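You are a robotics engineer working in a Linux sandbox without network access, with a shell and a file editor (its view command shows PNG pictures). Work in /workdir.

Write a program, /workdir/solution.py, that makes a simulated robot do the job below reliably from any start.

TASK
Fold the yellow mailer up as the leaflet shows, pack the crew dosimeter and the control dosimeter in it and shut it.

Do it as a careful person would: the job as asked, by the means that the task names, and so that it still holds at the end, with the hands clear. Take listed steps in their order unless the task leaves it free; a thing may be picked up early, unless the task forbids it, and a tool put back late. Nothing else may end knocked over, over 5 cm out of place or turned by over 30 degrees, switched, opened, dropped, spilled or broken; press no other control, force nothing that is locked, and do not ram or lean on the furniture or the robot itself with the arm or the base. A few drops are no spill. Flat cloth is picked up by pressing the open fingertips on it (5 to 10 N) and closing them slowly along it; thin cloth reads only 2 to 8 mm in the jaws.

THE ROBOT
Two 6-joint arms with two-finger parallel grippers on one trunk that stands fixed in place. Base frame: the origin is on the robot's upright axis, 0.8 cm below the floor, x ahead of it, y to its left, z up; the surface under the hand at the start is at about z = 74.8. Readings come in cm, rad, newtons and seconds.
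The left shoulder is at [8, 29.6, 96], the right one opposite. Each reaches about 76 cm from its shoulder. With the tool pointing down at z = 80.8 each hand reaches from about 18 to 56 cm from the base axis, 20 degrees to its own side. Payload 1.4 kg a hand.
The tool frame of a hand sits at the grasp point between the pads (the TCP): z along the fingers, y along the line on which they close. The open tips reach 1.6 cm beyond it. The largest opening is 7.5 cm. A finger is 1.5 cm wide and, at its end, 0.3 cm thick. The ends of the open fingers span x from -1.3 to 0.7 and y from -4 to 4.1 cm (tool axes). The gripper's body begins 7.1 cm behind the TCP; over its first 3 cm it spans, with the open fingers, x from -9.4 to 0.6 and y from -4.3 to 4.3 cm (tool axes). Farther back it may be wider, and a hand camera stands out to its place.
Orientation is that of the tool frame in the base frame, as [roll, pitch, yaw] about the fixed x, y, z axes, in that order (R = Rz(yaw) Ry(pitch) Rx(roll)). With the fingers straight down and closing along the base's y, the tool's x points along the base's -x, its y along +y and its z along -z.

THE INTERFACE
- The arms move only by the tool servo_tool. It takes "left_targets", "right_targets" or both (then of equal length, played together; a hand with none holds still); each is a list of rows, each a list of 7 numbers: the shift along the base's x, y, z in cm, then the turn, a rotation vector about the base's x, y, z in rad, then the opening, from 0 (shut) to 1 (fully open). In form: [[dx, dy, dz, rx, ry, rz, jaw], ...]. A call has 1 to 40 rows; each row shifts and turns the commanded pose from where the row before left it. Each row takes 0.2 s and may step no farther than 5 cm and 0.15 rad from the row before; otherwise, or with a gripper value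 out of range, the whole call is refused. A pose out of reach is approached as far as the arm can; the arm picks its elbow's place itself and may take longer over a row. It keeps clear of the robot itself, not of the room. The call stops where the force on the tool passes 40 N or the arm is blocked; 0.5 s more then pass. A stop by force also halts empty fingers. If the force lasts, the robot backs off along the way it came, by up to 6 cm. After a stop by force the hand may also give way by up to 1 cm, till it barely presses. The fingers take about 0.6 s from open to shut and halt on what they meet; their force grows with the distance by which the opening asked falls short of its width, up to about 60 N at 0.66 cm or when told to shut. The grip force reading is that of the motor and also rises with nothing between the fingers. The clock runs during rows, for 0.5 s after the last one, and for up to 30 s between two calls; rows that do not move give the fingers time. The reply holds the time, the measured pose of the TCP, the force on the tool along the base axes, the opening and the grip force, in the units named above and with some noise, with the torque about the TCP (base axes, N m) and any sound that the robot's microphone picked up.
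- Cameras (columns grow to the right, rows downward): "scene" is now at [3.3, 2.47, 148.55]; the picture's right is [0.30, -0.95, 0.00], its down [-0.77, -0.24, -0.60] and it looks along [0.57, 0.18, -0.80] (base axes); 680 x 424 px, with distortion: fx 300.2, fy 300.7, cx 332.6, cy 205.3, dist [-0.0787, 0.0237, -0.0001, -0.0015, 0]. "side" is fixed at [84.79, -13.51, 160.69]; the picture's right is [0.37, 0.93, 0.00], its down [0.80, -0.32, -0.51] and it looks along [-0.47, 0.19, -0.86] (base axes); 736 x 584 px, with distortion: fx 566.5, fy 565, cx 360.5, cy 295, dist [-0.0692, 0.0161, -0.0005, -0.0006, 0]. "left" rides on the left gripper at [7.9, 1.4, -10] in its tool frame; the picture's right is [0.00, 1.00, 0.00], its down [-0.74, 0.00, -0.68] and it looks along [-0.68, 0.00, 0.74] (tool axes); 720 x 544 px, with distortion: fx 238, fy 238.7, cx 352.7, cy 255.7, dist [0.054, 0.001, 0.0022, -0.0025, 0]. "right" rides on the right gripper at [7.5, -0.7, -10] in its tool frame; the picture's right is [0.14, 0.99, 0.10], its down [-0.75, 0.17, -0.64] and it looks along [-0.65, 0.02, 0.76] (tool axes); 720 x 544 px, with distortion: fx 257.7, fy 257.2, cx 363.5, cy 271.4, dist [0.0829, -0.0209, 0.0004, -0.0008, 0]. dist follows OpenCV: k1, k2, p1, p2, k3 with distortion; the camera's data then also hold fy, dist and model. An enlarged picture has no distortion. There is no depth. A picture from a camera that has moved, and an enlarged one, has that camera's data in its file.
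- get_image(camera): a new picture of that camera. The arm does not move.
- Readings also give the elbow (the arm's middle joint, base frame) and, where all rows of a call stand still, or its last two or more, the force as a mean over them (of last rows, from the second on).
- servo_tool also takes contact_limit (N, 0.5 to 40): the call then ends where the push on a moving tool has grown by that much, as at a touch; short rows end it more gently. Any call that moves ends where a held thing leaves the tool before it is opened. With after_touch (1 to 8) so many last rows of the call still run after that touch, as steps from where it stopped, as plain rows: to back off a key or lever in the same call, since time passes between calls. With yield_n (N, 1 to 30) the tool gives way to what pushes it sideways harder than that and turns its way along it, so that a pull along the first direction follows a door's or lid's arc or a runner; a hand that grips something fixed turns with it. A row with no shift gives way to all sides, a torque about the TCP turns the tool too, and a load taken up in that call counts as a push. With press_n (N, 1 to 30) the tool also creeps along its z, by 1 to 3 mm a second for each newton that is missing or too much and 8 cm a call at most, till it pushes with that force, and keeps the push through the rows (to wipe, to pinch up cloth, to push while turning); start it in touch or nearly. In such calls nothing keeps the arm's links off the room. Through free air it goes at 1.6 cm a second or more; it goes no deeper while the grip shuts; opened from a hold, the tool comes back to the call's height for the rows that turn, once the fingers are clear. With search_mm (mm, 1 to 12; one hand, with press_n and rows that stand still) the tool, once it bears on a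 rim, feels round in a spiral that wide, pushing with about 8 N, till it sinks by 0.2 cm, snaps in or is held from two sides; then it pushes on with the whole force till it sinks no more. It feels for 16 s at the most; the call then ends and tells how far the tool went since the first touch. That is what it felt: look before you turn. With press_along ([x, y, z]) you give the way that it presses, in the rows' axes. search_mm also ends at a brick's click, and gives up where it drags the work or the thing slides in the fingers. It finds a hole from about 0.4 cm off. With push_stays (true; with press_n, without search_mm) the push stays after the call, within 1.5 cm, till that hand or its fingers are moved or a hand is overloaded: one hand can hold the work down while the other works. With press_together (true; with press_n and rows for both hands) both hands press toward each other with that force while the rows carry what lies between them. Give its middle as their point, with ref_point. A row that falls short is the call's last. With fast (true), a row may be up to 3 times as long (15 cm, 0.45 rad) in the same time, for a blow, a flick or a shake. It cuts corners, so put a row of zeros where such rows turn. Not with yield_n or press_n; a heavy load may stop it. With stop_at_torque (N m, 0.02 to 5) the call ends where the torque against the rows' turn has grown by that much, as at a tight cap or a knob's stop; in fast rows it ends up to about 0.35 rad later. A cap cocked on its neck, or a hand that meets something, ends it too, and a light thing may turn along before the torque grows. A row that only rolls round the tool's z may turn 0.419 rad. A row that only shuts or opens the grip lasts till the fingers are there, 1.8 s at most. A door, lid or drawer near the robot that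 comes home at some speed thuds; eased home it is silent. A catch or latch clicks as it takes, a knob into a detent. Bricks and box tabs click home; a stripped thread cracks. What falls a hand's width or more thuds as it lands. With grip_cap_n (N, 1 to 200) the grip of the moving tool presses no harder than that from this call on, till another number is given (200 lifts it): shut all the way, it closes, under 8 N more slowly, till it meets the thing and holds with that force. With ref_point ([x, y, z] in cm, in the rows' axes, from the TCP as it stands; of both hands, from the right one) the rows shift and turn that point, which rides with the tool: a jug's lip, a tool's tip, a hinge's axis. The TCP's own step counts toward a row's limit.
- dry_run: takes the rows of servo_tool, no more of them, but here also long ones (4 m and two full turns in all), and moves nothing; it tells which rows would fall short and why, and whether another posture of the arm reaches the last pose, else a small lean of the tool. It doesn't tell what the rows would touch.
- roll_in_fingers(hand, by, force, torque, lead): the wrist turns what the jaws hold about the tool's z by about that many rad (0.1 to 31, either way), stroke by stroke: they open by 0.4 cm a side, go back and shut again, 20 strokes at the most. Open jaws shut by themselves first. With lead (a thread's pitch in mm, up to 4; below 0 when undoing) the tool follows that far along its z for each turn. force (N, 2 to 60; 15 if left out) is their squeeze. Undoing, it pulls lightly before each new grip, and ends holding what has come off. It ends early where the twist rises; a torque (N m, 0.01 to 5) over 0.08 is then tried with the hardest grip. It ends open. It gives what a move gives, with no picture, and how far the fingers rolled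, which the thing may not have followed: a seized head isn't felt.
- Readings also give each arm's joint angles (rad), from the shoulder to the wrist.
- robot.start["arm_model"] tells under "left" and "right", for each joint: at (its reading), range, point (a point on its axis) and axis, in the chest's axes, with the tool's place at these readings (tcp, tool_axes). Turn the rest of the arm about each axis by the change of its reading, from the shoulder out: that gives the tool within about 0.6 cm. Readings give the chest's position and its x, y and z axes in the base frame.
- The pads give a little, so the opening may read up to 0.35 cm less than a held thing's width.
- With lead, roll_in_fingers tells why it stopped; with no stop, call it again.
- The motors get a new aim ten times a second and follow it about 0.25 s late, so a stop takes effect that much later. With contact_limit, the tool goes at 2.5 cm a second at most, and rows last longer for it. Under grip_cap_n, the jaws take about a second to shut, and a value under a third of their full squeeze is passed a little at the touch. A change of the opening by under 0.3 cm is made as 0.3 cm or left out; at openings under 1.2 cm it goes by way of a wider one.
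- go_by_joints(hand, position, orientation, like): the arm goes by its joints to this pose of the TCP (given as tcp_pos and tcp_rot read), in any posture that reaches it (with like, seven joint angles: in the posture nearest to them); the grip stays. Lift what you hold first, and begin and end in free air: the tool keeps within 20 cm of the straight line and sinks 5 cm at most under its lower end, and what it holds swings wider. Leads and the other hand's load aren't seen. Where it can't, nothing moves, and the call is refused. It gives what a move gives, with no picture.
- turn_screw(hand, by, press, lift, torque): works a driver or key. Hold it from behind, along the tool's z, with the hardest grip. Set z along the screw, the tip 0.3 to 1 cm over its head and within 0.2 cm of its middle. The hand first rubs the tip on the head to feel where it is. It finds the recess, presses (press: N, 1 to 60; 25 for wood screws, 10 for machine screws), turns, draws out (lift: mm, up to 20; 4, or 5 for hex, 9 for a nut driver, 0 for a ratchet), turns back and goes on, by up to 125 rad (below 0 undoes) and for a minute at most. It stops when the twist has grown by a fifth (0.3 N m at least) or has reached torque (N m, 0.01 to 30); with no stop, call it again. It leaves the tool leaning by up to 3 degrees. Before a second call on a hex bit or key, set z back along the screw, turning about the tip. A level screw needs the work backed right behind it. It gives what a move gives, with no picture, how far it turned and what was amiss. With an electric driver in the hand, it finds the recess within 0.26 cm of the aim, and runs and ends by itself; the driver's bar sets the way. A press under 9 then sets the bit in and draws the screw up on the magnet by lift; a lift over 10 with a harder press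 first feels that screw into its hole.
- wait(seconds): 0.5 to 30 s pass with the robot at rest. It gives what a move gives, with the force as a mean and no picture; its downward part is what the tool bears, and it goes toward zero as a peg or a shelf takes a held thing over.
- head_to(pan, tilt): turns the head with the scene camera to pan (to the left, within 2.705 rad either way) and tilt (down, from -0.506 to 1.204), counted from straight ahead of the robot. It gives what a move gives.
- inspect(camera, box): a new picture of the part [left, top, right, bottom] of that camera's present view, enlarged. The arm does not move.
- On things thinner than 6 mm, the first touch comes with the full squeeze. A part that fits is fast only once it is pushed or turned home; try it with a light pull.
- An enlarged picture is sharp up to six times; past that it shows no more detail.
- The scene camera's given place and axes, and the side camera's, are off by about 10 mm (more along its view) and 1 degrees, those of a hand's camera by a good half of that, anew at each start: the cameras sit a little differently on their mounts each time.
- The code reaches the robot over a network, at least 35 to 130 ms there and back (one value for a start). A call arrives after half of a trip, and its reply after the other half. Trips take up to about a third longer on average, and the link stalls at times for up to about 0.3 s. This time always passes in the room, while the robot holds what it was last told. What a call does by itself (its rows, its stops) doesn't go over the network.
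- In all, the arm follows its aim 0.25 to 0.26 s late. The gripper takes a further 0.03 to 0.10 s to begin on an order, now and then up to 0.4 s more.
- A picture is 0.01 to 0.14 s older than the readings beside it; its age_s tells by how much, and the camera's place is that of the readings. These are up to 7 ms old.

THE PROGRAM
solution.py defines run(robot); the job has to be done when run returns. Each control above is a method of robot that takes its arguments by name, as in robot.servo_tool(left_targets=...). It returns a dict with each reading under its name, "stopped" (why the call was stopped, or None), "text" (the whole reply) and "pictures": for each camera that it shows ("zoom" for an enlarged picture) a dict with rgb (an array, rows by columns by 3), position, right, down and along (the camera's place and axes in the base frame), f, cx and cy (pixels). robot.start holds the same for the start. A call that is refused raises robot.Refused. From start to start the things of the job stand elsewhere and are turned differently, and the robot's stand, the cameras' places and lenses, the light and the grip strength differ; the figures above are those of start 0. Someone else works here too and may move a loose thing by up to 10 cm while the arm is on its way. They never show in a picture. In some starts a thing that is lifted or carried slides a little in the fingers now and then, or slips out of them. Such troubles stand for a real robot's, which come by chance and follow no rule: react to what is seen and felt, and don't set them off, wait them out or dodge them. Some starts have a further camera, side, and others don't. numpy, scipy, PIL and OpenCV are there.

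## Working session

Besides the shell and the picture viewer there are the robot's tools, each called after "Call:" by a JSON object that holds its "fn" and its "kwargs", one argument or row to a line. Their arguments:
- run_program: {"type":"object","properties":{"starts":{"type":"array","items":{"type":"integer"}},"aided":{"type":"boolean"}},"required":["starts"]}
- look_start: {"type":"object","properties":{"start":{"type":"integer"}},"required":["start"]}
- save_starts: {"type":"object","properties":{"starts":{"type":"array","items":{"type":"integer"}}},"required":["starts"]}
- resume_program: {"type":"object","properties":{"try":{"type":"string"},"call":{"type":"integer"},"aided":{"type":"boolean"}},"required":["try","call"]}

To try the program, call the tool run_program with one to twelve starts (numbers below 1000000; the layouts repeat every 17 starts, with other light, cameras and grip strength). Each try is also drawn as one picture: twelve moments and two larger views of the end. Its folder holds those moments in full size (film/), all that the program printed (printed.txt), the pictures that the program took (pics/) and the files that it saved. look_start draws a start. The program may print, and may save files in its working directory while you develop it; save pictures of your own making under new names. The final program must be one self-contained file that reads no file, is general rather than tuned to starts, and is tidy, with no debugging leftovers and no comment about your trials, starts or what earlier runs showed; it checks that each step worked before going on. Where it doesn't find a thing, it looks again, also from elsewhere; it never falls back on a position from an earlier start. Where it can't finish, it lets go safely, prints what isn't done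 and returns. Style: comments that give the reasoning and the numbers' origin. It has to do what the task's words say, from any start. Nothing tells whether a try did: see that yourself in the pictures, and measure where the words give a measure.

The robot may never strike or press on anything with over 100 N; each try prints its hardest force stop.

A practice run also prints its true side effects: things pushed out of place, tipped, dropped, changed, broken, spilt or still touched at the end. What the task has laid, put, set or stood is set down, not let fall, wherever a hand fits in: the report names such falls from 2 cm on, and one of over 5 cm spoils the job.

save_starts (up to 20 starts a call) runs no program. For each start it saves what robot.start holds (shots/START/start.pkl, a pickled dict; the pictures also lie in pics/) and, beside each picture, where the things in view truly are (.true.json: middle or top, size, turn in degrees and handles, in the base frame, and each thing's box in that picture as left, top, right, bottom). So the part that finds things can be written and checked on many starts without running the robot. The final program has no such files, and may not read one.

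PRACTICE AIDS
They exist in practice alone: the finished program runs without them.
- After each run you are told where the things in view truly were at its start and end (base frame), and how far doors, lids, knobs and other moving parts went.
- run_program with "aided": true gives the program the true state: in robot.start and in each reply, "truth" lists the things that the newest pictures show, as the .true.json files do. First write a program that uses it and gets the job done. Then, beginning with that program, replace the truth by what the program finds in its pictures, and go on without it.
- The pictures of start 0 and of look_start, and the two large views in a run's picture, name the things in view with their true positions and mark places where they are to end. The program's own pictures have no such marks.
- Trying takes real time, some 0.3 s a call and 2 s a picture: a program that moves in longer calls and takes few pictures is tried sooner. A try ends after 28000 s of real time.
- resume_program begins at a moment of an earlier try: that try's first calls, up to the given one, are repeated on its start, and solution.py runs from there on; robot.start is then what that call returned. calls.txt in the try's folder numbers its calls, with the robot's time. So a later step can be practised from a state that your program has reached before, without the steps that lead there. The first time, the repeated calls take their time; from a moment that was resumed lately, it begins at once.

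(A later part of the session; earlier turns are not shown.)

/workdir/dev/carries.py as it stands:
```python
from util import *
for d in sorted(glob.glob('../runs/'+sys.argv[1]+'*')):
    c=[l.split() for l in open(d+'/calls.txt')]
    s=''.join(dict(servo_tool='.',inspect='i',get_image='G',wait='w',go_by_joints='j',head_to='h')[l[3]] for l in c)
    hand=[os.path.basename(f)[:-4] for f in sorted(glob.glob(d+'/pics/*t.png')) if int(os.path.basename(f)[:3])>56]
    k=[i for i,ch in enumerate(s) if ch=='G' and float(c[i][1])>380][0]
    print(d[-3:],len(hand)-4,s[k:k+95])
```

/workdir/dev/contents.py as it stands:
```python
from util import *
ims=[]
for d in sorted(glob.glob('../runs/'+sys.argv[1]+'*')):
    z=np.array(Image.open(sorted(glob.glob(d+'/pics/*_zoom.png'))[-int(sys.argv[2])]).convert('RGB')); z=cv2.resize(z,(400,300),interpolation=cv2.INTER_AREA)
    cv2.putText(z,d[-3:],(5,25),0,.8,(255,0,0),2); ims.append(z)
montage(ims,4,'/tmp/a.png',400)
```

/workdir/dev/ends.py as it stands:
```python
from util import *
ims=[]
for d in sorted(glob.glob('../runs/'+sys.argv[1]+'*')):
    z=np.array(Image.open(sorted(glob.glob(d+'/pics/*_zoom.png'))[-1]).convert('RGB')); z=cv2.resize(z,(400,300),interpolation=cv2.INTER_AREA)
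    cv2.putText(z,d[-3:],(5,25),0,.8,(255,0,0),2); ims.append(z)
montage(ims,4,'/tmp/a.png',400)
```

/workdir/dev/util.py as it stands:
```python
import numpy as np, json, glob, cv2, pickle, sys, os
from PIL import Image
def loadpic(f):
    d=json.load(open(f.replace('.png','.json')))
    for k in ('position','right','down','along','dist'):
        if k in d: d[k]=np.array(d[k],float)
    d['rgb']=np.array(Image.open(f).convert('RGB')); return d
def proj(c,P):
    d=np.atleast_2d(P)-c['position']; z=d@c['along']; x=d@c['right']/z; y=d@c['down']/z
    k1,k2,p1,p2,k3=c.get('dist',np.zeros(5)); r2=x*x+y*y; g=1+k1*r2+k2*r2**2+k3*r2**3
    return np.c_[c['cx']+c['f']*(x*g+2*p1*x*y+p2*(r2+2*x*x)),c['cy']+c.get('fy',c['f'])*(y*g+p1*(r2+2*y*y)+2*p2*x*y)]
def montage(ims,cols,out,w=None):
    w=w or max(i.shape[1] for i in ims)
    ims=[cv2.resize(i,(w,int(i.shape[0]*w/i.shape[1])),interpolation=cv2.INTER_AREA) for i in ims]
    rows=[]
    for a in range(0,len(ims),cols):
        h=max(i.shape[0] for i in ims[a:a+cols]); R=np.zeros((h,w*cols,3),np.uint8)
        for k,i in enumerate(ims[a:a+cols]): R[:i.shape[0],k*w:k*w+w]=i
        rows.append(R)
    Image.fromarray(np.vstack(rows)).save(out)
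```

Call:
{"fn": "run_program", "kwargs": {
  "starts": [228,229,230,231,232,233,234,235,236,237,238,239]
}}

```text
start 228: the program ran to its end; ended at 720 s after 335 calls; force stops 0; side effects: none; picture: runs/100_start228/film.png
truly, at the start (base frame, cm): yellow mailer middle [40.1, -6.8, 74.1], turned -136.0 degrees; crew dosimeter middle [52.9, 24.5, 74.9], turned -6.0 degrees; yellow mailer inside top [40.4, -7.1, 74.2], turned -136.0 degrees; control dosimeter middle [25.9, -36.6, 74.9], turned -35.0 degrees; yellow mailer right wall top middle [29.9, -16.6, 74.1], turned to 0.0 degrees (shut 90.0, open 0.0); yellow mailer right inner wall middle [28.0, -18.4, 74.1], turned to 0.0 degrees (shut 90.0, open 0.0); yellow mailer right outer wall middle [31.8, -14.7, 74.1], turned to 0.0 degrees (shut 90.0, open 0.0); yellow mailer right front ear middle [26.0, -8.7, 74.1], turned to -0.0 degrees (shut 90.0, open 0.0); yellow mailer right back ear middle [37.7, -20.8, 74.1], turned to 0.0 degrees (shut 90.0, open 0.0); yellow mailer front wall middle [34.2, -0.7, 74.1], turned to 0.0 degrees (shut 90.0, open 0.0); yellow mailer back wall middle [46.0, -12.9, 74.1], turned to -0.0 degrees (shut 90.0, open 0.0); yellow mailer right lid wing middle [44.8, -26.1, 74.1], turned to 0.0 degrees (shut 90.0, open 0.0); yellow mailer lid middle [51.8, -19.0, 74.1], turned to 0.0 degrees (shut 90.0, open 0.0); yellow mailer left outer wall middle [48.3, 1.2, 74.1], turned to 0.0 degrees (shut 90.0, open 0.0); yellow mailer left front ear middle [42.5, 7.2, 74.1], turned to -0.0 degrees (shut 90.0, open 0.0); yellow mailer left back ear middle [54.1, -4.9, 74.1], turned to 0.0 degrees (shut 90.0, open 0.0)
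truly, at the end (base frame, cm): yellow mailer middle [37.8, -0.7, 74.1], turned -91.0 degrees; crew dosimeter middle [38.9, 2.5, 75.1], turned -3.0 degrees; yellow mailer inside top [38.2, -0.7, 74.2], turned -91.0 degrees; control dosimeter middle [38.8, -3.9, 75.1], turned 0.0 degrees; yellow mailer left wall top middle [38.0, 8.1, 79.0], turned to 89.8 degrees (shut 90.0, open 0.0); yellow mailer left front ear middle [34.5, 8.2, 76.4], turned to 89.5 degrees (shut 90.0, open 0.0); yellow mailer right wall top middle [37.7, -9.5, 79.0], turned to 87.0 degrees (shut 90.0, open 0.0); yellow mailer right front ear middle [34.2, -9.4, 76.4], turned to 89.5 degrees (shut 90.0, open 0.0); yellow mailer left outer wall middle [38.0, 8.3, 76.6], turned to 89.5 degrees (shut 90.0, open 0.0)
truly, parts that move: yellow mailer right wall top turns from 90 (shut) to 0 (open) degrees: 0 at the start, -1 to 102 on the way, 87 at the end; yellow mailer right inner wall turns from 90 (shut) to 0 (open) degrees: 0 at the start, -0.1 to 120 on the way, 93 at the end; yellow mailer right outer wall turns from 90 (shut) to 0 (open) degrees: 0 at the start, 0 to 90.5 on the way, 89.5 at the end; yellow mailer right front ear turns from 90 (shut) to 0 (open) degrees: -0 at the start, -0 to 164.3 on the way, 89.5 at the end; yellow mailer right back ear turns from 90 (shut) to 0 (open) degrees: 0 at the start, -9.7 to 151.7 on the way, 89.6 at the end; yellow mailer front wall turns from 90 (shut) to 0 (open) degrees: 0 at the start, 0 to 119.6 on the way, 89 at the end; yellow mailer back wall turns from 90 (shut) to 0 (open) degrees: -0 at the start, -0 to 145.1 on the way, 91.4 at the end; yellow mailer right lid wing turns from 90 (shut) to 0 (open) degrees: 0 at the start, 0 to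 147.7 on the way, 87.8 at the end
The mailer is folded, packed and shut.

start 229: the program ran to its end; ended at 760 s after 356 calls; force stops 0; side effects: none; picture: runs/100_start229/film.png
truly, at the start (base frame, cm): yellow mailer middle [42.3, 14.4, 74.8], turned -100.0 degrees; crew dosimeter middle [57.0, 46.3, 75.5], turned 93.0 degrees; yellow mailer inside top [42.7, 14.3, 74.9], turned -100.0 degrees; control dosimeter middle [71.0, -13.6, 75.5], turned -82.0 degrees; yellow mailer left front ear middle [35.5, 26.8, 74.8], turned to -0.0 degrees (shut 90.0, open 0.0); yellow mailer left inner wall middle [45.3, 31.7, 74.8], turned to 0.0 degrees (shut 90.0, open 0.0); yellow mailer left wall top middle [44.8, 28.7, 74.8], turned to 0.0 degrees (shut 90.0, open 0.0); yellow mailer left outer wall middle [44.3, 25.7, 74.8], turned to 0.0 degrees (shut 90.0, open 0.0); yellow mailer right inner wall middle [39.2, -2.9, 74.8], turned to 0.0 degrees (shut 90.0, open 0.0)
truly, at the end (base frame, cm): yellow mailer middle [43.9, -0.1, 74.8], turned -90.0 degrees; crew dosimeter middle [44.4, 3.7, 75.7], turned -6.0 degrees; yellow mailer inside top [44.3, -0.1, 74.9], turned -90.0 degrees; control dosimeter middle [44.6, -2.5, 75.7], turned 178.0 degrees
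truly, parts that move: yellow mailer left front ear turns from 90 (shut) to 0 (open) degrees: -0 at the start, -0 to 157.7 on the way, 89.5 at the end; yellow mailer left inner wall turns from 90 (shut) to 0 (open) degrees: 0 at the start, 0 to 118.2 on the way, 92.2 at the end; yellow mailer left wall top turns from 90 (shut) to 0 (open) degrees: 0 at the start, 0 to 103.4 on the way, 87.6 at the end; yellow mailer left outer wall turns from 90 (shut) to 0 (open) degrees: 0 at the start, -2.1 to 90.4 on the way, 89.5 at the end; yellow mailer right inner wall turns from 90 (shut) to 0 (open) degrees: 0 at the start, 0 to 108.4 on the way, 89.4 at the end; yellow mailer front wall turns from 90 (shut) to 0 (open) degrees: 0 at the start, -0.3 to 113.5 on the way, 89.4 at the end; yellow mailer left back ear turns from 90 (shut) to 0 (open) degrees: 0 at the start, -9.6 to 158.8 on the way, 89.6 at the end; yellow mailer right outer wall turns from 90 (shut) to 0 (open) degrees: 0 at the start, 0 to 90.5 on the way, 89.5 at the end
The mailer is folded, packed and shut.

start 230: the program ran to its end; ended at 685 s after 313 calls; force stops 0; side effects: none; picture: runs/100_start230/film.png
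truly, at the start (base frame, cm): yellow mailer middle [39.1, 1.0, 73.5], turned -139.0 degrees; crew dosimeter middle [61.1, -29.0, 74.3], turned -17.0 degrees; yellow mailer inside top [39.4, 0.7, 73.6], turned -139.0 degrees; control dosimeter middle [48.5, 25.6, 74.3], turned 27.0 degrees; yellow mailer right lid wing middle [43.9, -18.7, 73.5], turned to 0.0 degrees (shut 90.0, open 0.0); yellow mailer left front ear middle [41.5, 14.7, 73.5], turned to -0.0 degrees (shut 90.0, open 0.0)
truly, at the end (base frame, cm): yellow mailer middle [38.5, 0.6, 73.5], turned -88.0 degrees; crew dosimeter middle [40.3, -2.3, 74.5], turned 3.0 degrees; yellow mailer inside top [38.9, 0.6, 73.6], turned -88.0 degrees; control dosimeter middle [39.8, 3.7, 74.5], turned 4.0 degrees
truly, parts that move: yellow mailer right lid wing turns from 90 (shut) to 0 (open) degrees: 0 at the start, 0 to 151.9 on the way, 90.3 at the end; yellow mailer left front ear turns from 90 (shut) to 0 (open) degrees: -0 at the start, -0 to 162.9 on the way, 89.6 at the end; yellow mailer right back ear turns from 90 (shut) to 0 (open) degrees: 0 at the start, -11.1 to 156.3 on the way, 89.6 at the end; yellow mailer right inner wall turns from 90 (shut) to 0 (open) degrees: 0 at the start, 0 to 105.7 on the way, 89.4 at the end; yellow mailer front wall turns from 90 (shut) to 0 (open) degrees: 0 at the start, 0 to 120 on the way, 89.2 at the end; yellow mailer left outer wall turns from 90 (shut) to 0 (open) degrees: 0 at the start, 0 to 90.6 on the way, 89.5 at the end; yellow mailer left wall top turns from 90 (shut) to 0 (open) degrees: 0 at the start, -0.1 to 98 on the way, 90.4 at the end; yellow mailer right front ear turns from 90 (shut) to 0 (open) degrees: -0 at the start, -0 to 165.1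 on the way, 89.6 at the end
The mailer is folded, packed and shut.

start 231: the program ran to its end; ended at 707 s after 333 calls; force stops 0; side effects: none; picture: runs/100_start231/film.png
truly, at the start (base frame, cm): yellow mailer middle [37.0, 8.6, 74.0], turned 136.0 degrees; crew dosimeter middle [31.6, 36.0, 74.7], turned -143.0 degrees; yellow mailer inside top [36.7, 8.2, 74.1], turned 136.0 degrees; control dosimeter middle [37.7, -18.5, 74.7], turned -109.0 degrees; yellow mailer lid middle [24.4, -4.5, 74.0], turned to 0.0 degrees (shut 90.0, open 0.0); yellow mailer right front ear middle [35.2, 22.7, 74.0], turned to -0.0 degrees (shut 90.0, open 0.0); yellow mailer back wall middle [30.7, 2.0, 74.0], turned to -0.0 degrees (shut 90.0, open 0.0); yellow mailer left lid wing middle [31.3, -11.5, 74.0], turned to 0.0 degrees (shut 90.0, open 0.0); yellow mailer front wall middle [43.3, 15.1, 74.0], turned to 0.0 degrees (shut 90.0, open 0.0); yellow mailer right lid wing middle [17.1, 2.2, 74.0], turned to 0.0 degrees (shut 90.0, open 0.0); yellow mailer left back ear middle [38.8, -5.6, 74.0], turned to 0.0 degrees (shut 90.0, open 0.0); yellow mailer right outer wall middle [28.8, 16.5, 74.0], turned to 0.0 degrees (shut 90.0, open 0.0); yellow mailer tuck flap middle [18.4, -10.7, 74.0], turned to -0.0 degrees (shut 90.0, open 0.0); yellow mailer right wall top middle [26.6, 18.6, 74.0], turned to 0.0 degrees (shut 90.0, open 0.0); yellow mailer right back ear middle [22.8, 9.8, 74.0], turned to 0.0 degrees (shut 90.0, open 0.0); yellow mailer right inner wall middle [24.4, 20.6, 74.0], turned to 0.0 degrees (shut 90.0, open 0.0)
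truly, at the end (base frame, cm): yellow mailer middle [38.4, 0.1, 74.0], turned -88.0 degrees; crew dosimeter middle [39.7, 3.1, 74.9], turned -178.0 degrees; yellow mailer inside top [38.8, 0.1, 74.1], turned -88.0 degrees; control dosimeter middle [40.2, -2.8, 74.9], turned -178.0 degrees; yellow mailer left wall top middle [38.1, 8.4, 79.6], turned to 86.0 degrees (shut 90.0, open 0.0); yellow mailer right wall top middle [38.6, -8.3, 79.6], turned to 87.7 degrees (shut 90.0, open 0.0); yellow mailer left front ear middle [34.5, 8.3, 76.6], turned to 89.6 degrees (shut 90.0, open 0.0)
truly, parts that move: yellow mailer lid turns from 90 (shut) to 0 (open) degrees: 0 at the start, -36.8 to 91.5 on the way, 91.5 at the end; yellow mailer right front ear turns from 90 (shut) to 0 (open) degrees: -0 at the start, -0 to 165.7 on the way, 89.6 at the end; yellow mailer back wall turns from 90 (shut) to 0 (open) degrees: -0 at the start, -0 to 145.1 on the way, 90.4 at the end; yellow mailer left lid wing turns from 90 (shut) to 0 (open) degrees: 0 at the start, 0 to 157.1 on the way, 93.5 at the end; yellow mailer front wall turns from 90 (shut) to 0 (open) degrees: 0 at the start, 0 to 120.8 on the way, 89.4 at the end; yellow mailer right lid wing turns from 90 (shut) to 0 (open) degrees: 0 at the start, 0 to 158.3 on the way, 94.4 at the end; yellow mailer left back ear turns from 90 (shut) to 0 (open) degrees: 0 at the start, -9.6 to 154.6 on the way, 89.6 at the end; yellow mailer right outer wall turns from 90 (shut) to 0 (open) degrees: 0 at the start, 0 to 90.5 on the way, 89.5 at the end
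The mailer is folded, packed and shut.

start 232: the program ran to its end; ended at 697 s after 328 calls; force stops 0; side effects: none; picture: runs/100_start232/film.png
truly, at the start (base frame, cm): yellow mailer middle [48.1, -3.7, 73.1], turned -156.0 degrees; crew dosimeter middle [46.0, 21.0, 73.9], turned 113.0 degrees; yellow mailer inside top [48.2, -4.1, 73.2], turned -156.0 degrees; control dosimeter middle [42.7, -33.2, 73.9], turned -131.0 degrees; yellow mailer right lid wing middle [45.4, -23.2, 73.1], turned to 0.0 degrees (shut 90.0, open 0.0); yellow mailer tuck flap middle [57.9, -26.0, 73.1], turned to -0.0 degrees (shut 90.0, open 0.0)
truly, at the end (base frame, cm): yellow mailer middle [46.1, 1.2, 73.1], turned -72.0 degrees; crew dosimeter middle [46.4, 4.5, 74.1], turned -166.0 degrees; yellow mailer inside top [46.4, 1.3, 73.2], turned -72.0 degrees; control dosimeter middle [47.8, -1.0, 74.1], turned -164.0 degrees
truly, parts that move: yellow mailer right lid wing turns from 90 (shut) to 0 (open) degrees: 0 at the start, 0 to 152 on the way, 90.5 at the end; yellow mailer tuck flap turns from 90 (shut) to 0 (open) degrees: -0 at the start, -17.2 to 117.9 on the way, 87.9 at the end; yellow mailer right back ear turns from 90 (shut) to 0 (open) degrees: 0 at the start, -6.6 to 145.3 on the way, 89.5 at the end; yellow mailer right inner wall turns from 90 (shut) to 0 (open) degrees: 0 at the start, 0 to 107.9 on the way, 92.5 at the end; yellow mailer front wall turns from 90 (shut) to 0 (open) degrees: 0 at the start, -0.5 to 105.9 on the way, 89.4 at the end; yellow mailer right front ear turns from 90 (shut) to 0 (open) degrees: -0 at the start, -0 to 161.3 on the way, 89.5 at the end; yellow mailer right outer wall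 turns from 90 (shut) to 0 (open) degrees: -0 at the start, -1.1 to 90.5 on the way, 89.5 at the end; yellow mailer right wall top turns from 90 (shut) to 0 (open) degrees: 0 at the start, 0 to 102.6 on the way, 87.4 at the end
The mailer is folded, packed and shut.

start 233: the program ran to its end; ended at 687 s after 331 calls; force stops 0; side effects: none; picture: runs/100_start233/film.png
truly, at the start (base frame, cm): yellow mailer middle [46.7, -2.7, 73.8], turned 149.0 degrees; crew dosimeter middle [46.4, -32.5, 74.5], turned 29.0 degrees; yellow mailer inside top [46.5, -3.0, 73.9], turned 149.0 degrees; control dosimeter middle [44.5, 24.6, 74.5], turned 131.0 degrees; yellow mailer lid middle [38.9, -15.8, 73.8], turned to -0.0 degrees (shut 90.0, open 0.0); yellow mailer tuck flap middle [35.1, -22.0, 73.8], turned to -0.0 degrees (shut 90.0, open 0.0); yellow mailer right lid wing middle [30.5, -11.0, 73.8], turned to 0.0 degrees (shut 90.0, open 0.0); yellow mailer back wall middle [42.8, -9.3, 73.8], turned to -0.0 degrees (shut 90.0, open 0.0); yellow mailer right back ear middle [33.6, -3.6, 73.8], turned to 0.0 degrees (shut 90.0, open 0.0); yellow mailer left lid wing middle [47.0, -20.9, 73.8], turned to 0.0 degrees (shut 90.0, open 0.0); yellow mailer left back ear middle [52.1, -14.8, 73.8], turned to 0.0 degrees (shut 90.0, open 0.0); yellow mailer right outer wall middle [37.2, 3.0, 73.8], turned to -0.0 degrees (shut 90.0, open 0.0); yellow mailer right wall top middle [35.0, 4.3, 73.8], turned to 0.0 degrees (shut 90.0, open 0.0); yellow mailer right inner wall middle [32.8, 5.7, 73.8], turned to 0.0 degrees (shut 90.0, open 0.0); yellow mailer left outer wall middle [56.2, -8.5, 73.8], turned to -0.0 degrees (shut 90.0, open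 0.0); yellow mailer left wall top middle [58.5, -9.8, 73.8], turned to 0.0 degrees (shut 90.0, open 0.0)
truly, at the end (base frame, cm): yellow mailer middle [36.6, -0.7, 73.8], turned -91.0 degrees; yellow mailer inside top [37.0, -0.7, 73.9], turned -91.0 degrees; control dosimeter middle [37.4, 2.4, 74.7], turned 178.0 degrees; yellow mailer left wall top middle [36.8, 7.8, 78.5], turned to 86.9 degrees (shut 90.0, open 0.0); yellow mailer left front ear middle [33.8, 7.9, 76.0], turned to 89.5 degrees (shut 90.0, open 0.0); yellow mailer left outer wall middle [36.8, 8.1, 76.2], turned to 89.5 degrees (shut 90.0, open 0.0); yellow mailer right wall top middle [36.4, -9.2, 78.5], turned to 87.1 degrees (shut 90.0, open 0.0)
truly, parts that move: yellow mailer lid turns from 90 (shut) to 0 (open) degrees: -0 at the start, -37 to 90.8 on the way, 90.8 at the end; yellow mailer tuck flap turns from 90 (shut) to 0 (open) degrees: -0 at the start, -16.4 to 140.2 on the way, 88.7 at the end; yellow mailer right lid wing turns from 90 (shut) to 0 (open) degrees: 0 at the start, 0 to 147.9 on the way, 88 at the end; yellow mailer back wall turns from 90 (shut) to 0 (open) degrees: -0 at the start, -0.1 to 145 on the way, 91.5 at the end; yellow mailer right back ear turns from 90 (shut) to 0 (open) degrees: 0 at the start, -9.4 to 141.2 on the way, 89.5 at the end; yellow mailer left lid wing turns from 90 (shut) to 0 (open) degrees: 0 at the start, 0 to 150.3 on the way, 89.5 at the end; yellow mailer left back ear turns from 90 (shut) to 0 (open) degrees: 0 at the start, -9.4 to 148.4 on the way, 89.5 at the end; yellow mailer right outer wall turns from 90 (shut) to 0 (open) degrees: -0 at the start, -0 to 90.6 on the way, 89.5 at the end
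The mailer is folded, packed and shut.

start 234: the program ran to its end; ended at 751 s after 344 calls; force stops 0; side effects: none; picture: runs/100_start234/film.png
truly, at the start (base frame, cm): yellow mailer middle [39.2, -14.1, 75.0], turned -97.0 degrees; crew dosimeter middle [53.0, -32.5, 75.8], turned -120.0 degrees; yellow mailer inside top [39.6, -14.1, 75.1], turned -97.0 degrees; control dosimeter middle [36.0, 25.2, 75.8], turned -134.0 degrees; yellow mailer left front ear middle [31.9, -1.9, 75.0], turned to -0.0 degrees (shut 90.0, open 0.0); yellow mailer left inner wall middle [41.4, 2.8, 75.0], turned to 0.0 degrees (shut 90.0, open 0.0); yellow mailer left wall top middle [41.0, 0.0, 75.0], turned to 0.0 degrees (shut 90.0, open 0.0); yellow mailer left outer wall middle [40.6, -2.8, 75.0], turned to 0.0 degrees (shut 90.0, open 0.0); yellow mailer front wall middle [30.4, -12.9, 75.0], turned to 0.0 degrees (shut 90.0, open 0.0); yellow mailer left back ear middle [49.3, -4.1, 75.0], turned to 0.0 degrees (shut 90.0, open 0.0); yellow mailer back wall middle [48.0, -15.2, 75.0], turned to -0.0 degrees (shut 90.0, open 0.0); yellow mailer right front ear middle [29.0, -24.0, 75.0], turned to -0.0 degrees (shut 90.0, open 0.0); yellow mailer right inner wall middle [36.9, -31.0, 75.0], turned to 0.0 degrees (shut 90.0, open 0.0); yellow mailer right wall top middle [37.3, -28.1, 75.0], turned to 0.0 degrees (shut 90.0, open 0.0); yellow mailer right outer wall middle [37.7, -25.3, 75.0], turned to 0.0 degrees (shut 90.0, open 0.0); yellow mailer left lid wing middle [58.2, -6.7, 75.0], turned to 0.0 degrees (shut 90.0, open 0.0)
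truly, at the end (base frame, cm): yellow mailer middle [38.1, -1.4, 75.0], turned -92.0 degrees; crew dosimeter middle [39.9, -4.2, 76.0], turned -179.0 degrees; yellow mailer inside top [38.5, -1.4, 75.1], turned -92.0 degrees; control dosimeter middle [39.9, 1.3, 76.0], turned 178.0 degrees; yellow mailer left wall top middle [38.4, 7.1, 80.3], turned to 87.2 degrees (shut 90.0, open 0.0); yellow mailer left front ear middle [34.8, 7.2, 77.6], turned to 89.5 degrees (shut 90.0, open 0.0); yellow mailer left outer wall middle [38.4, 7.3, 77.7], turned to 89.5 degrees (shut 90.0, open 0.0); yellow mailer left inner wall middle [38.4, 6.8, 77.7], turned to 92.6 degrees (shut 90.0, open 0.0); yellow mailer left lid wing middle [38.2, 6.4, 78.1], turned to 91.1 degrees (shut 90.0, open 0.0); yellow mailer right wall top middle [37.8, -9.8, 80.3], turned to 87.4 degrees (shut 90.0, open 0.0); yellow mailer right front ear middle [34.3, -9.7, 77.6], turned to 89.5 degrees (shut 90.0, open 0.0)
truly, parts that move: yellow mailer left front ear turns from 90 (shut) to 0 (open) degrees: -0 at the start, -0 to 157.7 on the way, 89.5 at the end; yellow mailer left inner wall turns from 90 (shut) to 0 (open) degrees: 0 at the start, 0 to 116.9 on the way, 92.6 at the end; yellow mailer left wall top turns from 90 (shut) to 0 (open) degrees: 0 at the start, 0 to 102.8 on the way, 87.2 at the end; yellow mailer left outer wall turns from 90 (shut) to 0 (open) degrees: 0 at the start, 0 to 90.5 on the way, 89.5 at the end; yellow mailer front wall turns from 90 (shut) to 0 (open) degrees: 0 at the start, 0 to 120.4 on the way, 89.4 at the end; yellow mailer left back ear turns from 90 (shut) to 0 (open) degrees: 0 at the start, -9.7 to 151.4 on the way, 89.6 at the end; yellow mailer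 back wall turns from 90 (shut) to 0 (open) degrees: -0 at the start, -0 to 145.1 on the way, 90.6 at the end; yellow mailer right front ear turns from 90 (shut) to 0 (open) degrees: -0 at the start, -0 to 162.2 on the way, 89.5 at the end
The mailer is folded, packed and shut.

start 235: the program ran to its end; ended at 722 s after 341 calls; force stops 0; side effects: none; picture: runs/100_start235/film.png
truly, at the start (base frame, cm): yellow mailer middle [43.7, -9.5, 73.9], turned -57.0 degrees; crew dosimeter middle [67.0, -20.6, 74.6], turned -28.0 degrees; yellow mailer inside top [44.1, -9.3, 74.0], turned -57.0 degrees; control dosimeter middle [37.9, 23.4, 74.6], turned -160.0 degrees; yellow mailer left inner wall middle [34.0, 5.3, 73.9], turned to 0.0 degrees (shut 90.0, open 0.0); yellow mailer left wall top middle [35.7, 2.8, 73.9], turned to 0.0 degrees (shut 90.0, open 0.0); yellow mailer front wall middle [36.5, -14.3, 73.9], turned to 0.0 degrees (shut 90.0, open 0.0); yellow mailer left outer wall middle [37.3, 0.3, 73.9], turned to -0.0 degrees (shut 90.0, open 0.0); yellow mailer right front ear middle [42.7, -23.6, 73.9], turned to -0.0 degrees (shut 90.0, open 0.0); yellow mailer left front ear middle [30.4, -4.8, 73.9], turned to -0.0 degrees (shut 90.0, open 0.0); yellow mailer left back ear middle [44.8, 4.6, 73.9], turned to 0.0 degrees (shut 90.0, open 0.0); yellow mailer right outer wall middle [50.2, -19.3, 73.9], turned to -0.0 degrees (shut 90.0, open 0.0); yellow mailer right wall top middle [51.8, -21.8, 73.9], turned to 0.0 degrees (shut 90.0, open 0.0); yellow mailer right inner wall middle [53.5, -24.3, 73.9], turned to 0.0 degrees (shut 90.0, open 0.0); yellow mailer left lid wing middle [53.0, 8.7, 73.9], turned to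 0.0 degrees (shut 90.0, open 0.0); yellow mailer back wall middle [51.1, -4.7, 73.9], turned to -0.0 degrees (shut 90.0, open 0.0)
truly, at the end (base frame, cm): yellow mailer middle [37.2, 1.3, 73.9], turned -88.0 degrees; crew dosimeter middle [38.6, -1.6, 74.8], turned 2.0 degrees; yellow mailer inside top [37.6, 1.3, 74.0], turned -88.0 degrees; control dosimeter middle [38.2, 4.5, 74.8], turned -178.0 degrees; yellow mailer left wall top middle [37.0, 10.0, 79.5], turned to 87.3 degrees (shut 90.0, open 0.0); yellow mailer right wall top middle [37.5, -7.4, 79.5], turned to 88.2 degrees (shut 90.0, open 0.0); yellow mailer left front ear middle [33.6, 9.8, 76.5], turned to 89.5 degrees (shut 90.0, open 0.0); yellow mailer right front ear middle [34.1, -7.5, 76.5], turned to 89.5 degrees (shut 90.0, open 0.0)
truly, parts that move: yellow mailer left inner wall turns from 90 (shut) to 0 (open) degrees: 0 at the start, 0 to 117.1 on the way, 92.6 at the end; yellow mailer left wall top turns from 90 (shut) to 0 (open) degrees: 0 at the start, -0.1 to 103 on the way, 87.3 at the end; yellow mailer front wall turns from 90 (shut) to 0 (open) degrees: 0 at the start, 0 to 120.6 on the way, 89.4 at the end; yellow mailer left outer wall turns from 90 (shut) to 0 (open) degrees: -0 at the start, -2.1 to 90.5 on the way, 89.5 at the end; yellow mailer right front ear turns from 90 (shut) to 0 (open) degrees: -0 at the start, -0 to 161.8 on the way, 89.5 at the end; yellow mailer left front ear turns from 90 (shut) to 0 (open) degrees: -0 at the start, -0 to 160.6 on the way, 89.5 at the end; yellow mailer left back ear turns from 90 (shut) to 0 (open) degrees: 0 at the start, -11.1 to 146.3 on the way, 89.5 at the end; yellow mailer right outer wall turns from 90 (shut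) to 0 (open) degrees: -0 at the start, -0 to 90.4 on the way, 89.5 at the end
The mailer is folded, packed and shut.

start 236: the program ran to its end; ended at 715 s after 341 calls; force stops 0; side effects: none; picture: runs/100_start236/film.png
truly, at the start (base frame, cm): yellow mailer middle [52.3, -7.7, 74.0], turned 119.0 degrees; crew dosimeter middle [38.6, -32.8, 74.8], turned 124.0 degrees; yellow mailer inside top [52.0, -7.9, 74.1], turned 119.0 degrees; control dosimeter middle [65.8, 23.3, 74.8], turned -32.0 degrees; yellow mailer tuck flap middle [31.2, -19.3, 74.0], turned to -0.0 degrees (shut 90.0, open 0.0); yellow mailer lid middle [38.0, -15.6, 74.0], turned to -0.0 degrees (shut 90.0, open 0.0); yellow mailer right lid wing middle [33.2, -7.2, 74.0], turned to 0.0 degrees (shut 90.0, open 0.0); yellow mailer back wall middle [45.1, -11.7, 74.0], turned to -0.0 degrees (shut 90.0, open 0.0); yellow mailer left lid wing middle [42.4, -24.1, 74.0], turned to 0.0 degrees (shut 90.0, open 0.0); yellow mailer right back ear middle [40.0, -2.2, 74.0], turned to 0.0 degrees (shut 90.0, open 0.0); yellow mailer left back ear middle [50.4, -21.0, 74.0], turned to 0.0 degrees (shut 90.0, open 0.0); yellow mailer right outer wall middle [46.9, 2.1, 74.0], turned to -0.0 degrees (shut 90.0, open 0.0); yellow mailer right wall top middle [45.6, 4.5, 74.0], turned to 0.0 degrees (shut 90.0, open 0.0); yellow mailer right inner wall middle [44.2, 7.0, 74.0], turned to 0.0 degrees (shut 90.0, open 0.0); yellow mailer left outer wall middle [57.7, -17.5, 74.0], turned to -0.0 degrees (shut 90.0, open 0.0); yellow mailer left wall top middle [59.0, -20.0, 74.0], turned to 0.0 degrees (shut 90.0, open 0.0)
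truly, at the end (base frame, cm): yellow mailer middle [38.0, 0.0, 74.0], turned -89.0 degrees; crew dosimeter middle [38.9, -3.2, 75.0], turned -175.0 degrees; yellow mailer inside top [38.4, 0.0, 74.1], turned -89.0 degrees; control dosimeter middle [39.0, 2.5, 75.0], turned 2.0 degrees; yellow mailer left wall top middle [37.9, 8.3, 79.2], turned to 87.2 degrees (shut 90.0, open 0.0); yellow mailer left front ear middle [34.7, 8.2, 76.5], turned to 89.5 degrees (shut 90.0, open 0.0)
truly, parts that move: yellow mailer tuck flap turns from 90 (shut) to 0 (open) degrees: -0 at the start, -17.3 to 134.8 on the way, 88.5 at the end; yellow mailer lid turns from 90 (shut) to 0 (open) degrees: -0 at the start, -37.4 to 91 on the way, 91 at the end; yellow mailer right lid wing turns from 90 (shut) to 0 (open) degrees: 0 at the start, 0 to 155.6 on the way, 92.6 at the end; yellow mailer back wall turns from 90 (shut) to 0 (open) degrees: -0 at the start, -0.1 to 145.1 on the way, 91.1 at the end; yellow mailer left lid wing turns from 90 (shut) to 0 (open) degrees: 0 at the start, 0 to 155.2 on the way, 92.3 at the end; yellow mailer right back ear turns from 90 (shut) to 0 (open) degrees: 0 at the start, -9.7 to 150.7 on the way, 89.5 at the end; yellow mailer left back ear turns from 90 (shut) to 0 (open) degrees: 0 at the start, -9.7 to 147 on the way, 89.5 at the end; yellow mailer right outer wall turns from 90 (shut) to 0 (open) degrees: -0 at the start, -0.2 to 90.6 on the way, 89.5 at the end
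The mailer is folded, packed and shut.

start 237: the program ran to its end; ended at 722 s after 339 calls; force stops 0; side effects: none; picture: runs/100_start237/film.png
truly, at the start (base frame, cm): yellow mailer middle [46.5, -12.4, 73.5], turned -72.0 degrees; crew dosimeter middle [57.0, 13.3, 74.3], turned 167.0 degrees; yellow mailer inside top [46.9, -12.2, 73.6], turned -72.0 degrees; control dosimeter middle [61.3, -36.4, 74.3], turned 0.0 degrees; yellow mailer right front ear middle [41.9, -26.0, 73.5], turned to -0.0 degrees (shut 90.0, open 0.0); yellow mailer right inner wall middle [52.1, -29.7, 73.5], turned to 0.0 degrees (shut 90.0, open 0.0); yellow mailer right wall top middle [51.2, -26.8, 73.5], turned to 0.0 degrees (shut 90.0, open 0.0)
truly, at the end (base frame, cm): yellow mailer middle [42.6, -0.4, 73.5], turned -100.0 degrees; crew dosimeter middle [44.3, 2.3, 74.5], turned 170.0 degrees; yellow mailer inside top [43.0, -0.4, 73.6], turned -100.0 degrees; control dosimeter middle [42.8, -3.6, 74.5], turned -10.0 degrees
truly, parts that move: yellow mailer right front ear turns from 90 (shut) to 0 (open) degrees: -0 at the start, -0 to 160.3 on the way, 89.5 at the end; yellow mailer right inner wall turns from 90 (shut) to 0 (open) degrees: 0 at the start, 0 to 107 on the way, 91.2 at the end; yellow mailer right wall top turns from 90 (shut) to 0 (open) degrees: 0 at the start, 0 to 103.3 on the way, 88.7 at the end; yellow mailer right outer wall turns from 90 (shut) to 0 (open) degrees: 0 at the start, 0 to 90.5 on the way, 89.6 at the end; yellow mailer front wall turns from 90 (shut) to 0 (open) degrees: 0 at the start, -1.3 to 113.2 on the way, 89.4 at the end; yellow mailer left inner wall turns from 90 (shut)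 to 0 (open) degrees: 0 at the start, 0 to 118.6 on the way, 92.7 at the end; yellow mailer left wall top turns from 90 (shut) to 0 (open) degrees: 0 at the start, -0.1 to 103.1 on the way, 87.2 at the end; yellow mailer left outer wall turns from 90 (shut) to 0 (open) degrees: -0 at the start, -2.1 to 90.4 on the way, 89.6 at the end
The mailer is folded, packed and shut.

start 238: the program ran to its end; ended at 717 s after 336 calls; force stops 0; side effects: none; picture: runs/100_start238/film.png
truly, at the start (base frame, cm): yellow mailer middle [38.9, 10.6, 74.9], turned -24.0 degrees; crew dosimeter middle [29.8, 34.0, 75.7], turned -125.0 degrees; yellow mailer inside top [39.1, 11.0, 75.0], turned -24.0 degrees; control dosimeter middle [36.5, -17.2, 75.7], turned 42.0 degrees; yellow mailer left back ear middle [31.5, 22.9, 74.9], turned to 0.0 degrees (shut 90.0, open 0.0); yellow mailer left lid wing middle [36.3, 30.2, 74.9], turned to 0.0 degrees (shut 90.0, open 0.0); yellow mailer left outer wall middle [28.0, 15.5, 74.9], turned to -0.0 degrees (shut 90.0, open 0.0); yellow mailer left wall top middle [25.5, 16.6, 74.9], turned to 0.0 degrees (shut 90.0, open 0.0); yellow mailer left inner wall middle [23.1, 17.7, 74.9], turned to 0.0 degrees (shut 90.0, open 0.0); yellow mailer back wall middle [42.3, 18.3, 74.9], turned to -0.0 degrees (shut 90.0, open 0.0); yellow mailer lid middle [45.7, 25.8, 74.9], turned to -0.0 degrees (shut 90.0, open 0.0); yellow mailer left front ear middle [24.8, 7.9, 74.9], turned to -0.0 degrees (shut 90.0, open 0.0); yellow mailer tuck flap middle [48.9, 33.0, 74.9], turned to -0.0 degrees (shut 90.0, open 0.0); yellow mailer front wall middle [35.5, 3.0, 74.9], turned to 0.0 degrees (shut 90.0, open 0.0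); yellow mailer right lid wing middle [55.3, 21.8, 74.9], turned to 0.0 degrees (shut 90.0, open 0.0); yellow mailer right back ear middle [53.0, 13.3, 74.9], turned to 0.0 degrees (shut 90.0, open 0.0)
truly, at the end (base frame, cm): yellow mailer middle [38.6, 1.0, 74.9], turned -85.0 degrees; crew dosimeter middle [39.3, 3.9, 75.9], turned -177.0 degrees; yellow mailer inside top [39.0, 1.1, 75.0], turned -85.0 degrees; control dosimeter middle [40.1, -1.7, 75.9], turned 6.0 degrees; yellow mailer left wall top middle [37.7, 10.2, 79.8], turned to 87.4 degrees (shut 90.0, open 0.0); yellow mailer left front ear middle [34.4, 9.9, 77.2], turned to 89.5 degrees (shut 90.0, open 0.0); yellow mailer left outer wall middle [37.7, 10.4, 77.4], turned to 89.5 degrees (shut 90.0, open 0.0); yellow mailer right front ear middle [36.0, -8.4, 77.2], turned to 89.5 degrees (shut 90.0, open 0.0); yellow mailer right wall top middle [39.4, -8.2, 79.8], turned to 84.2 degrees (shut 90.0, open 0.0); yellow mailer left inner wall middle [37.8, 10.0, 77.4], turned to 92.4 degrees (shut 90.0, open 0.0); yellow mailer left lid wing middle [37.6, 9.5, 77.8], turned to 93.0 degrees (shut 90.0, open 0.0); yellow mailer right outer wall middle [39.4, -8.4, 77.4], turned to 89.5 degrees (shut 90.0, open 0.0)
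truly, parts that move: yellow mailer left back ear turns from 90 (shut) to 0 (open) degrees: 0 at the start, -9.8 to 152.2 on the way, 89.5 at the end; yellow mailer left lid wing turns from 90 (shut) to 0 (open) degrees: 0 at the start, -0.2 to 155.9 on the way, 93 at the end; yellow mailer left outer wall turns from 90 (shut) to 0 (open) degrees: -0 at the start, -0 to 90.6 on the way, 89.5 at the end; yellow mailer left wall top turns from 90 (shut) to 0 (open) degrees: 0 at the start, 0 to 103.4 on the way, 87.4 at the end; yellow mailer left inner wall turns from 90 (shut) to 0 (open) degrees: 0 at the start, 0 to 106.8 on the way, 92.4 at the end; yellow mailer back wall turns from 90 (shut) to 0 (open) degrees: -0 at the start, -0 to 145.1 on the way, 91.5 at the end; yellow mailer lid turns from 90 (shut) to 0 (open) degrees: -0 at the start, -37.8 to 90.6 on the way, 90.6 at the end; yellow mailer left front ear turns from 90 (shut) to 0 (open) degrees: -0 at the start, -0 to 164.9 on the way, 89.5 at the end
The mailer is folded, packed and shut.

start 239: the program ran to its end; ended at 689 s after 316 calls; force stops 0; side effects: none; picture: runs/100_start239/film.png
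truly, at the start (base frame, cm): yellow mailer middle [34.0, 6.8, 74.6], turned 158.0 degrees; crew dosimeter middle [48.6, 28.5, 75.5], turned -20.0 degrees; yellow mailer inside top [33.8, 6.4, 74.7], turned 158.0 degrees; control dosimeter middle [38.6, -32.6, 75.5], turned -73.0 degrees; yellow mailer lid middle [27.6, -9.3, 74.6], turned to -0.0 degrees (shut 90.0, open 0.0); yellow mailer left lid wing middle [36.0, -12.9, 74.6], turned to 0.0 degrees (shut 90.0, open 0.0); yellow mailer back wall middle [30.7, -1.3, 74.6], turned to -0.0 degrees (shut 90.0, open 0.0); yellow mailer left back ear middle [40.3, -5.0, 74.6], turned to 0.0 degrees (shut 90.0, open 0.0); yellow mailer tuck flap middle [24.5, -17.0, 74.6], turned to -0.0 degrees (shut 90.0, open 0.0); yellow mailer right lid wing middle [19.0, -6.2, 74.6], turned to 0.0 degrees (shut 90.0, open 0.0); yellow mailer right back ear middle [21.3, 2.6, 74.6], turned to 0.0 degrees (shut 90.0, open 0.0); yellow mailer left outer wall middle [43.9, 2.8, 74.6], turned to -0.0 degrees (shut 90.0, open 0.0); yellow mailer left wall top middle [46.6, 1.7, 74.6], turned to 0.0 degrees (shut 90.0, open 0.0); yellow mailer left inner wall middle [49.3, 0.6, 74.6], turned to 0.0 degrees (shut 90.0, open 0.0); yellow mailer right outer wall middle [24.1, 10.7, 74.6], turned to -0.0 degrees (shut 90.0, open 0.0); yellow mailer right wall top middle [21.3, 11.8, 74.6], turned to -0.0 degrees (shut 90.0, open 0.0)
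truly, at the end (base frame, cm): yellow mailer middle [36.4, 5.2, 74.6], turned -89.0 degrees; crew dosimeter middle [37.2, 8.3, 75.7], turned 0.0 degrees; yellow mailer inside top [36.8, 5.2, 74.7], turned -89.0 degrees; control dosimeter middle [37.0, 2.4, 75.7], turned 1.0 degrees; yellow mailer left wall top middle [36.3, 12.9, 80.2], turned to 87.3 degrees (shut 90.0, open 0.0); yellow mailer left front ear middle [32.9, 12.8, 77.3], turned to 89.5 degrees (shut 90.0, open 0.0); yellow mailer left outer wall middle [36.3, 13.1, 77.4], turned to 89.5 degrees (shut 90.0, open 0.0); yellow mailer left inner wall middle [36.3, 12.6, 77.5], turned to 92.5 degrees (shut 90.0, open 0.0); yellow mailer left lid wing middle [36.2, 12.1, 77.9], turned to 93.8 degrees (shut 90.0, open 0.0); yellow mailer left back ear middle [39.6, 12.9, 77.2], turned to 89.5 degrees (shut 90.0, open 0.0)
truly, parts that move: yellow mailer lid turns from 90 (shut) to 0 (open) degrees: -0 at the start, -38.3 to 91.5 on the way, 91.5 at the end; yellow mailer left lid wing turns from 90 (shut) to 0 (open) degrees: 0 at the start, -0.3 to 157.3 on the way, 93.8 at the end; yellow mailer back wall turns from 90 (shut) to 0 (open) degrees: -0 at the start, -0 to 146.2 on the way, 90.5 at the end; yellow mailer left back ear turns from 90 (shut) to 0 (open) degrees: 0 at the start, -11.7 to 153.2 on the way, 89.5 at the end; yellow mailer tuck flap turns from 90 (shut) to 0 (open) degrees: -0 at the start, -17.3 to 130.1 on the way, 88 at the end; yellow mailer right lid wing turns from 90 (shut) to 0 (open) degrees: 0 at the start, 0 to 157 on the way, 93.6 at the end; yellow mailer right back ear turns from 90 (shut) to 0 (open) degrees: 0 at the start, -11.7 to 152.3 on the way, 89.5 at the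 end; yellow mailer left outer wall turns from 90 (shut) to 0 (open) degrees: -0 at the start, -0 to 90.5 on the way, 89.5 at the end
The mailer is folded, packed and shut.
```

```bash
cd /workdir/dev; python3 contents.py 100 9; cp /tmp/a.png /tmp/b.png; python3 ends.py 100; python3 carries.py 100; cat ../runs/100*/printed.txt | sort | uniq -c; cmp ../solution.py ../runs/100_start239/solution.py && echo same file; python3 - <<'E'
import glob
for d in sorted(glob.glob('../runs/099*')+glob.glob('../runs/100*')):
    c=[l.split() for l in open(d+'/calls.txt')]
    s=''.join(dict(servo_tool='.',inspect='i',get_image='G',wait='w',go_by_joints='j',head_to='h')[l[3]] for l in c)
    print(d[-3:],s[-50:])
E
```

```text
228 2 GiGiiGi.G...i......iiGi....jiGi.G...i......iii...i...........w..jii...i...........w..jii...i...
229 2 Gi.GiGiiGi....jiGi....jiGi.G...i......iiGi....jiGi.....jiGi.G...i......iii...i...........w..jii
230 2 GiGiiGi.G...i......iiGi.G...i......iii...i...........w..jii...i...........w..jii...i.....i.j.iG
231 2 GiGiiGi.....jiGi.G...i......iiGi.G...i......iii...i...........w..jii...i...........w..jii...i..
232 2 GiG.GiiGi.G...i......iiGi.G...i......iii...i...........w..jii...i...........w..jii...i.....i.j.
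233 3 GiGiiGi.G...i......iiGi.G.....iGi.G...i......iii...i...........w..jii...i...........w..jii...i.
234 2 GiGiiGi.G...i......iiGi....jiGi.G...i......iii...i...........w..jii...i...........w..jii...i...
235 2 GiGiiGi....jiGi.G...i......iiGi.G...i......iii...i...........w..jii...i...........w..jii...i...
236 3 GiGiiGi.G...i....iGi....jiGi.G...i......iiGi.G...i......iii...i...........w..jii...i...........
237 2 GiGiiGi.G...i......iiGi.G...i......iii...i...........w..jii...i...........w..jii...i.....i.j.iG
238 2 GiGiiGi.....jiGi.G...i......iiGi.G...i......iii...i...........w..jii...i...........w..jii...i..
239 2 GiGiiGi.G...i......iiGi.G...i......iii...i...........w..jii...i...........w..jii...i.....i.j.iG
     12 The mailer is folded, packed and shut.
same file
216 .w..jii...i.....i.j.iGiG.................w..iGiG.i
217 .w..jii...i.....i.j.iGiG.................w..iGiG.i
218 .w..jii...i.....i.j.iGiG.................w..iGiG.i
219 .w..jii...i.....i.j.iGiG.................w..iGiG.i
220 i...i.....i.j.iGiG.................w..iGiG.i....ji
221 .w..jii...i.....i.j.iGiG.................w..iGiG.i
222 .w..jii...i.....i.j.iGiG.................w..iGiG.i
223 .w..jii...i.....i.j.iGiG.................w..iGiG.i
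224 .w..jii...i.....i.j.iGiG.................w..iGiG.i
225 .w..jii...i.....i.j.iGiG.................w..iGiG.i
226 .w..jii...i.....i.j.iGiG.................w..iGiG.i
227 .w..jii...i.....i.j.iGiG.................w..iGiG.i
228 .w..jii...i.....i.j.iGiG.................w..iGiG.i
229 w..jii...i.....i.j.iGiG.................w...iGiG.i
230 .w..jii...i.....i.j.iGiG.................w..iGiG.i
231 .w..jii...i.....i.j.iGiG.................w..iGiG.i
232 i...i.....i.j.iGiG.................w..iGiG.i....ji
233 .w..jii...i.....i.j.iGiG.................w..iGiG.i
234 .w..jii...i.....i.j.iGiG.................w..iGiG.i
235 .w..jii...i.....i.j.iGiG.................w..iGiG.i
236 .w..jii...i.....i.j.iGiG.................w..iGiG.i
237 i...i.....i.j.iGiG.................w..iGiG.i....ji
238 .w..jii...i.....i.j.iGiG.................w..iGiG.i
239 w..jii...i.....i.j.iGiG.................w...iGiG.i
```

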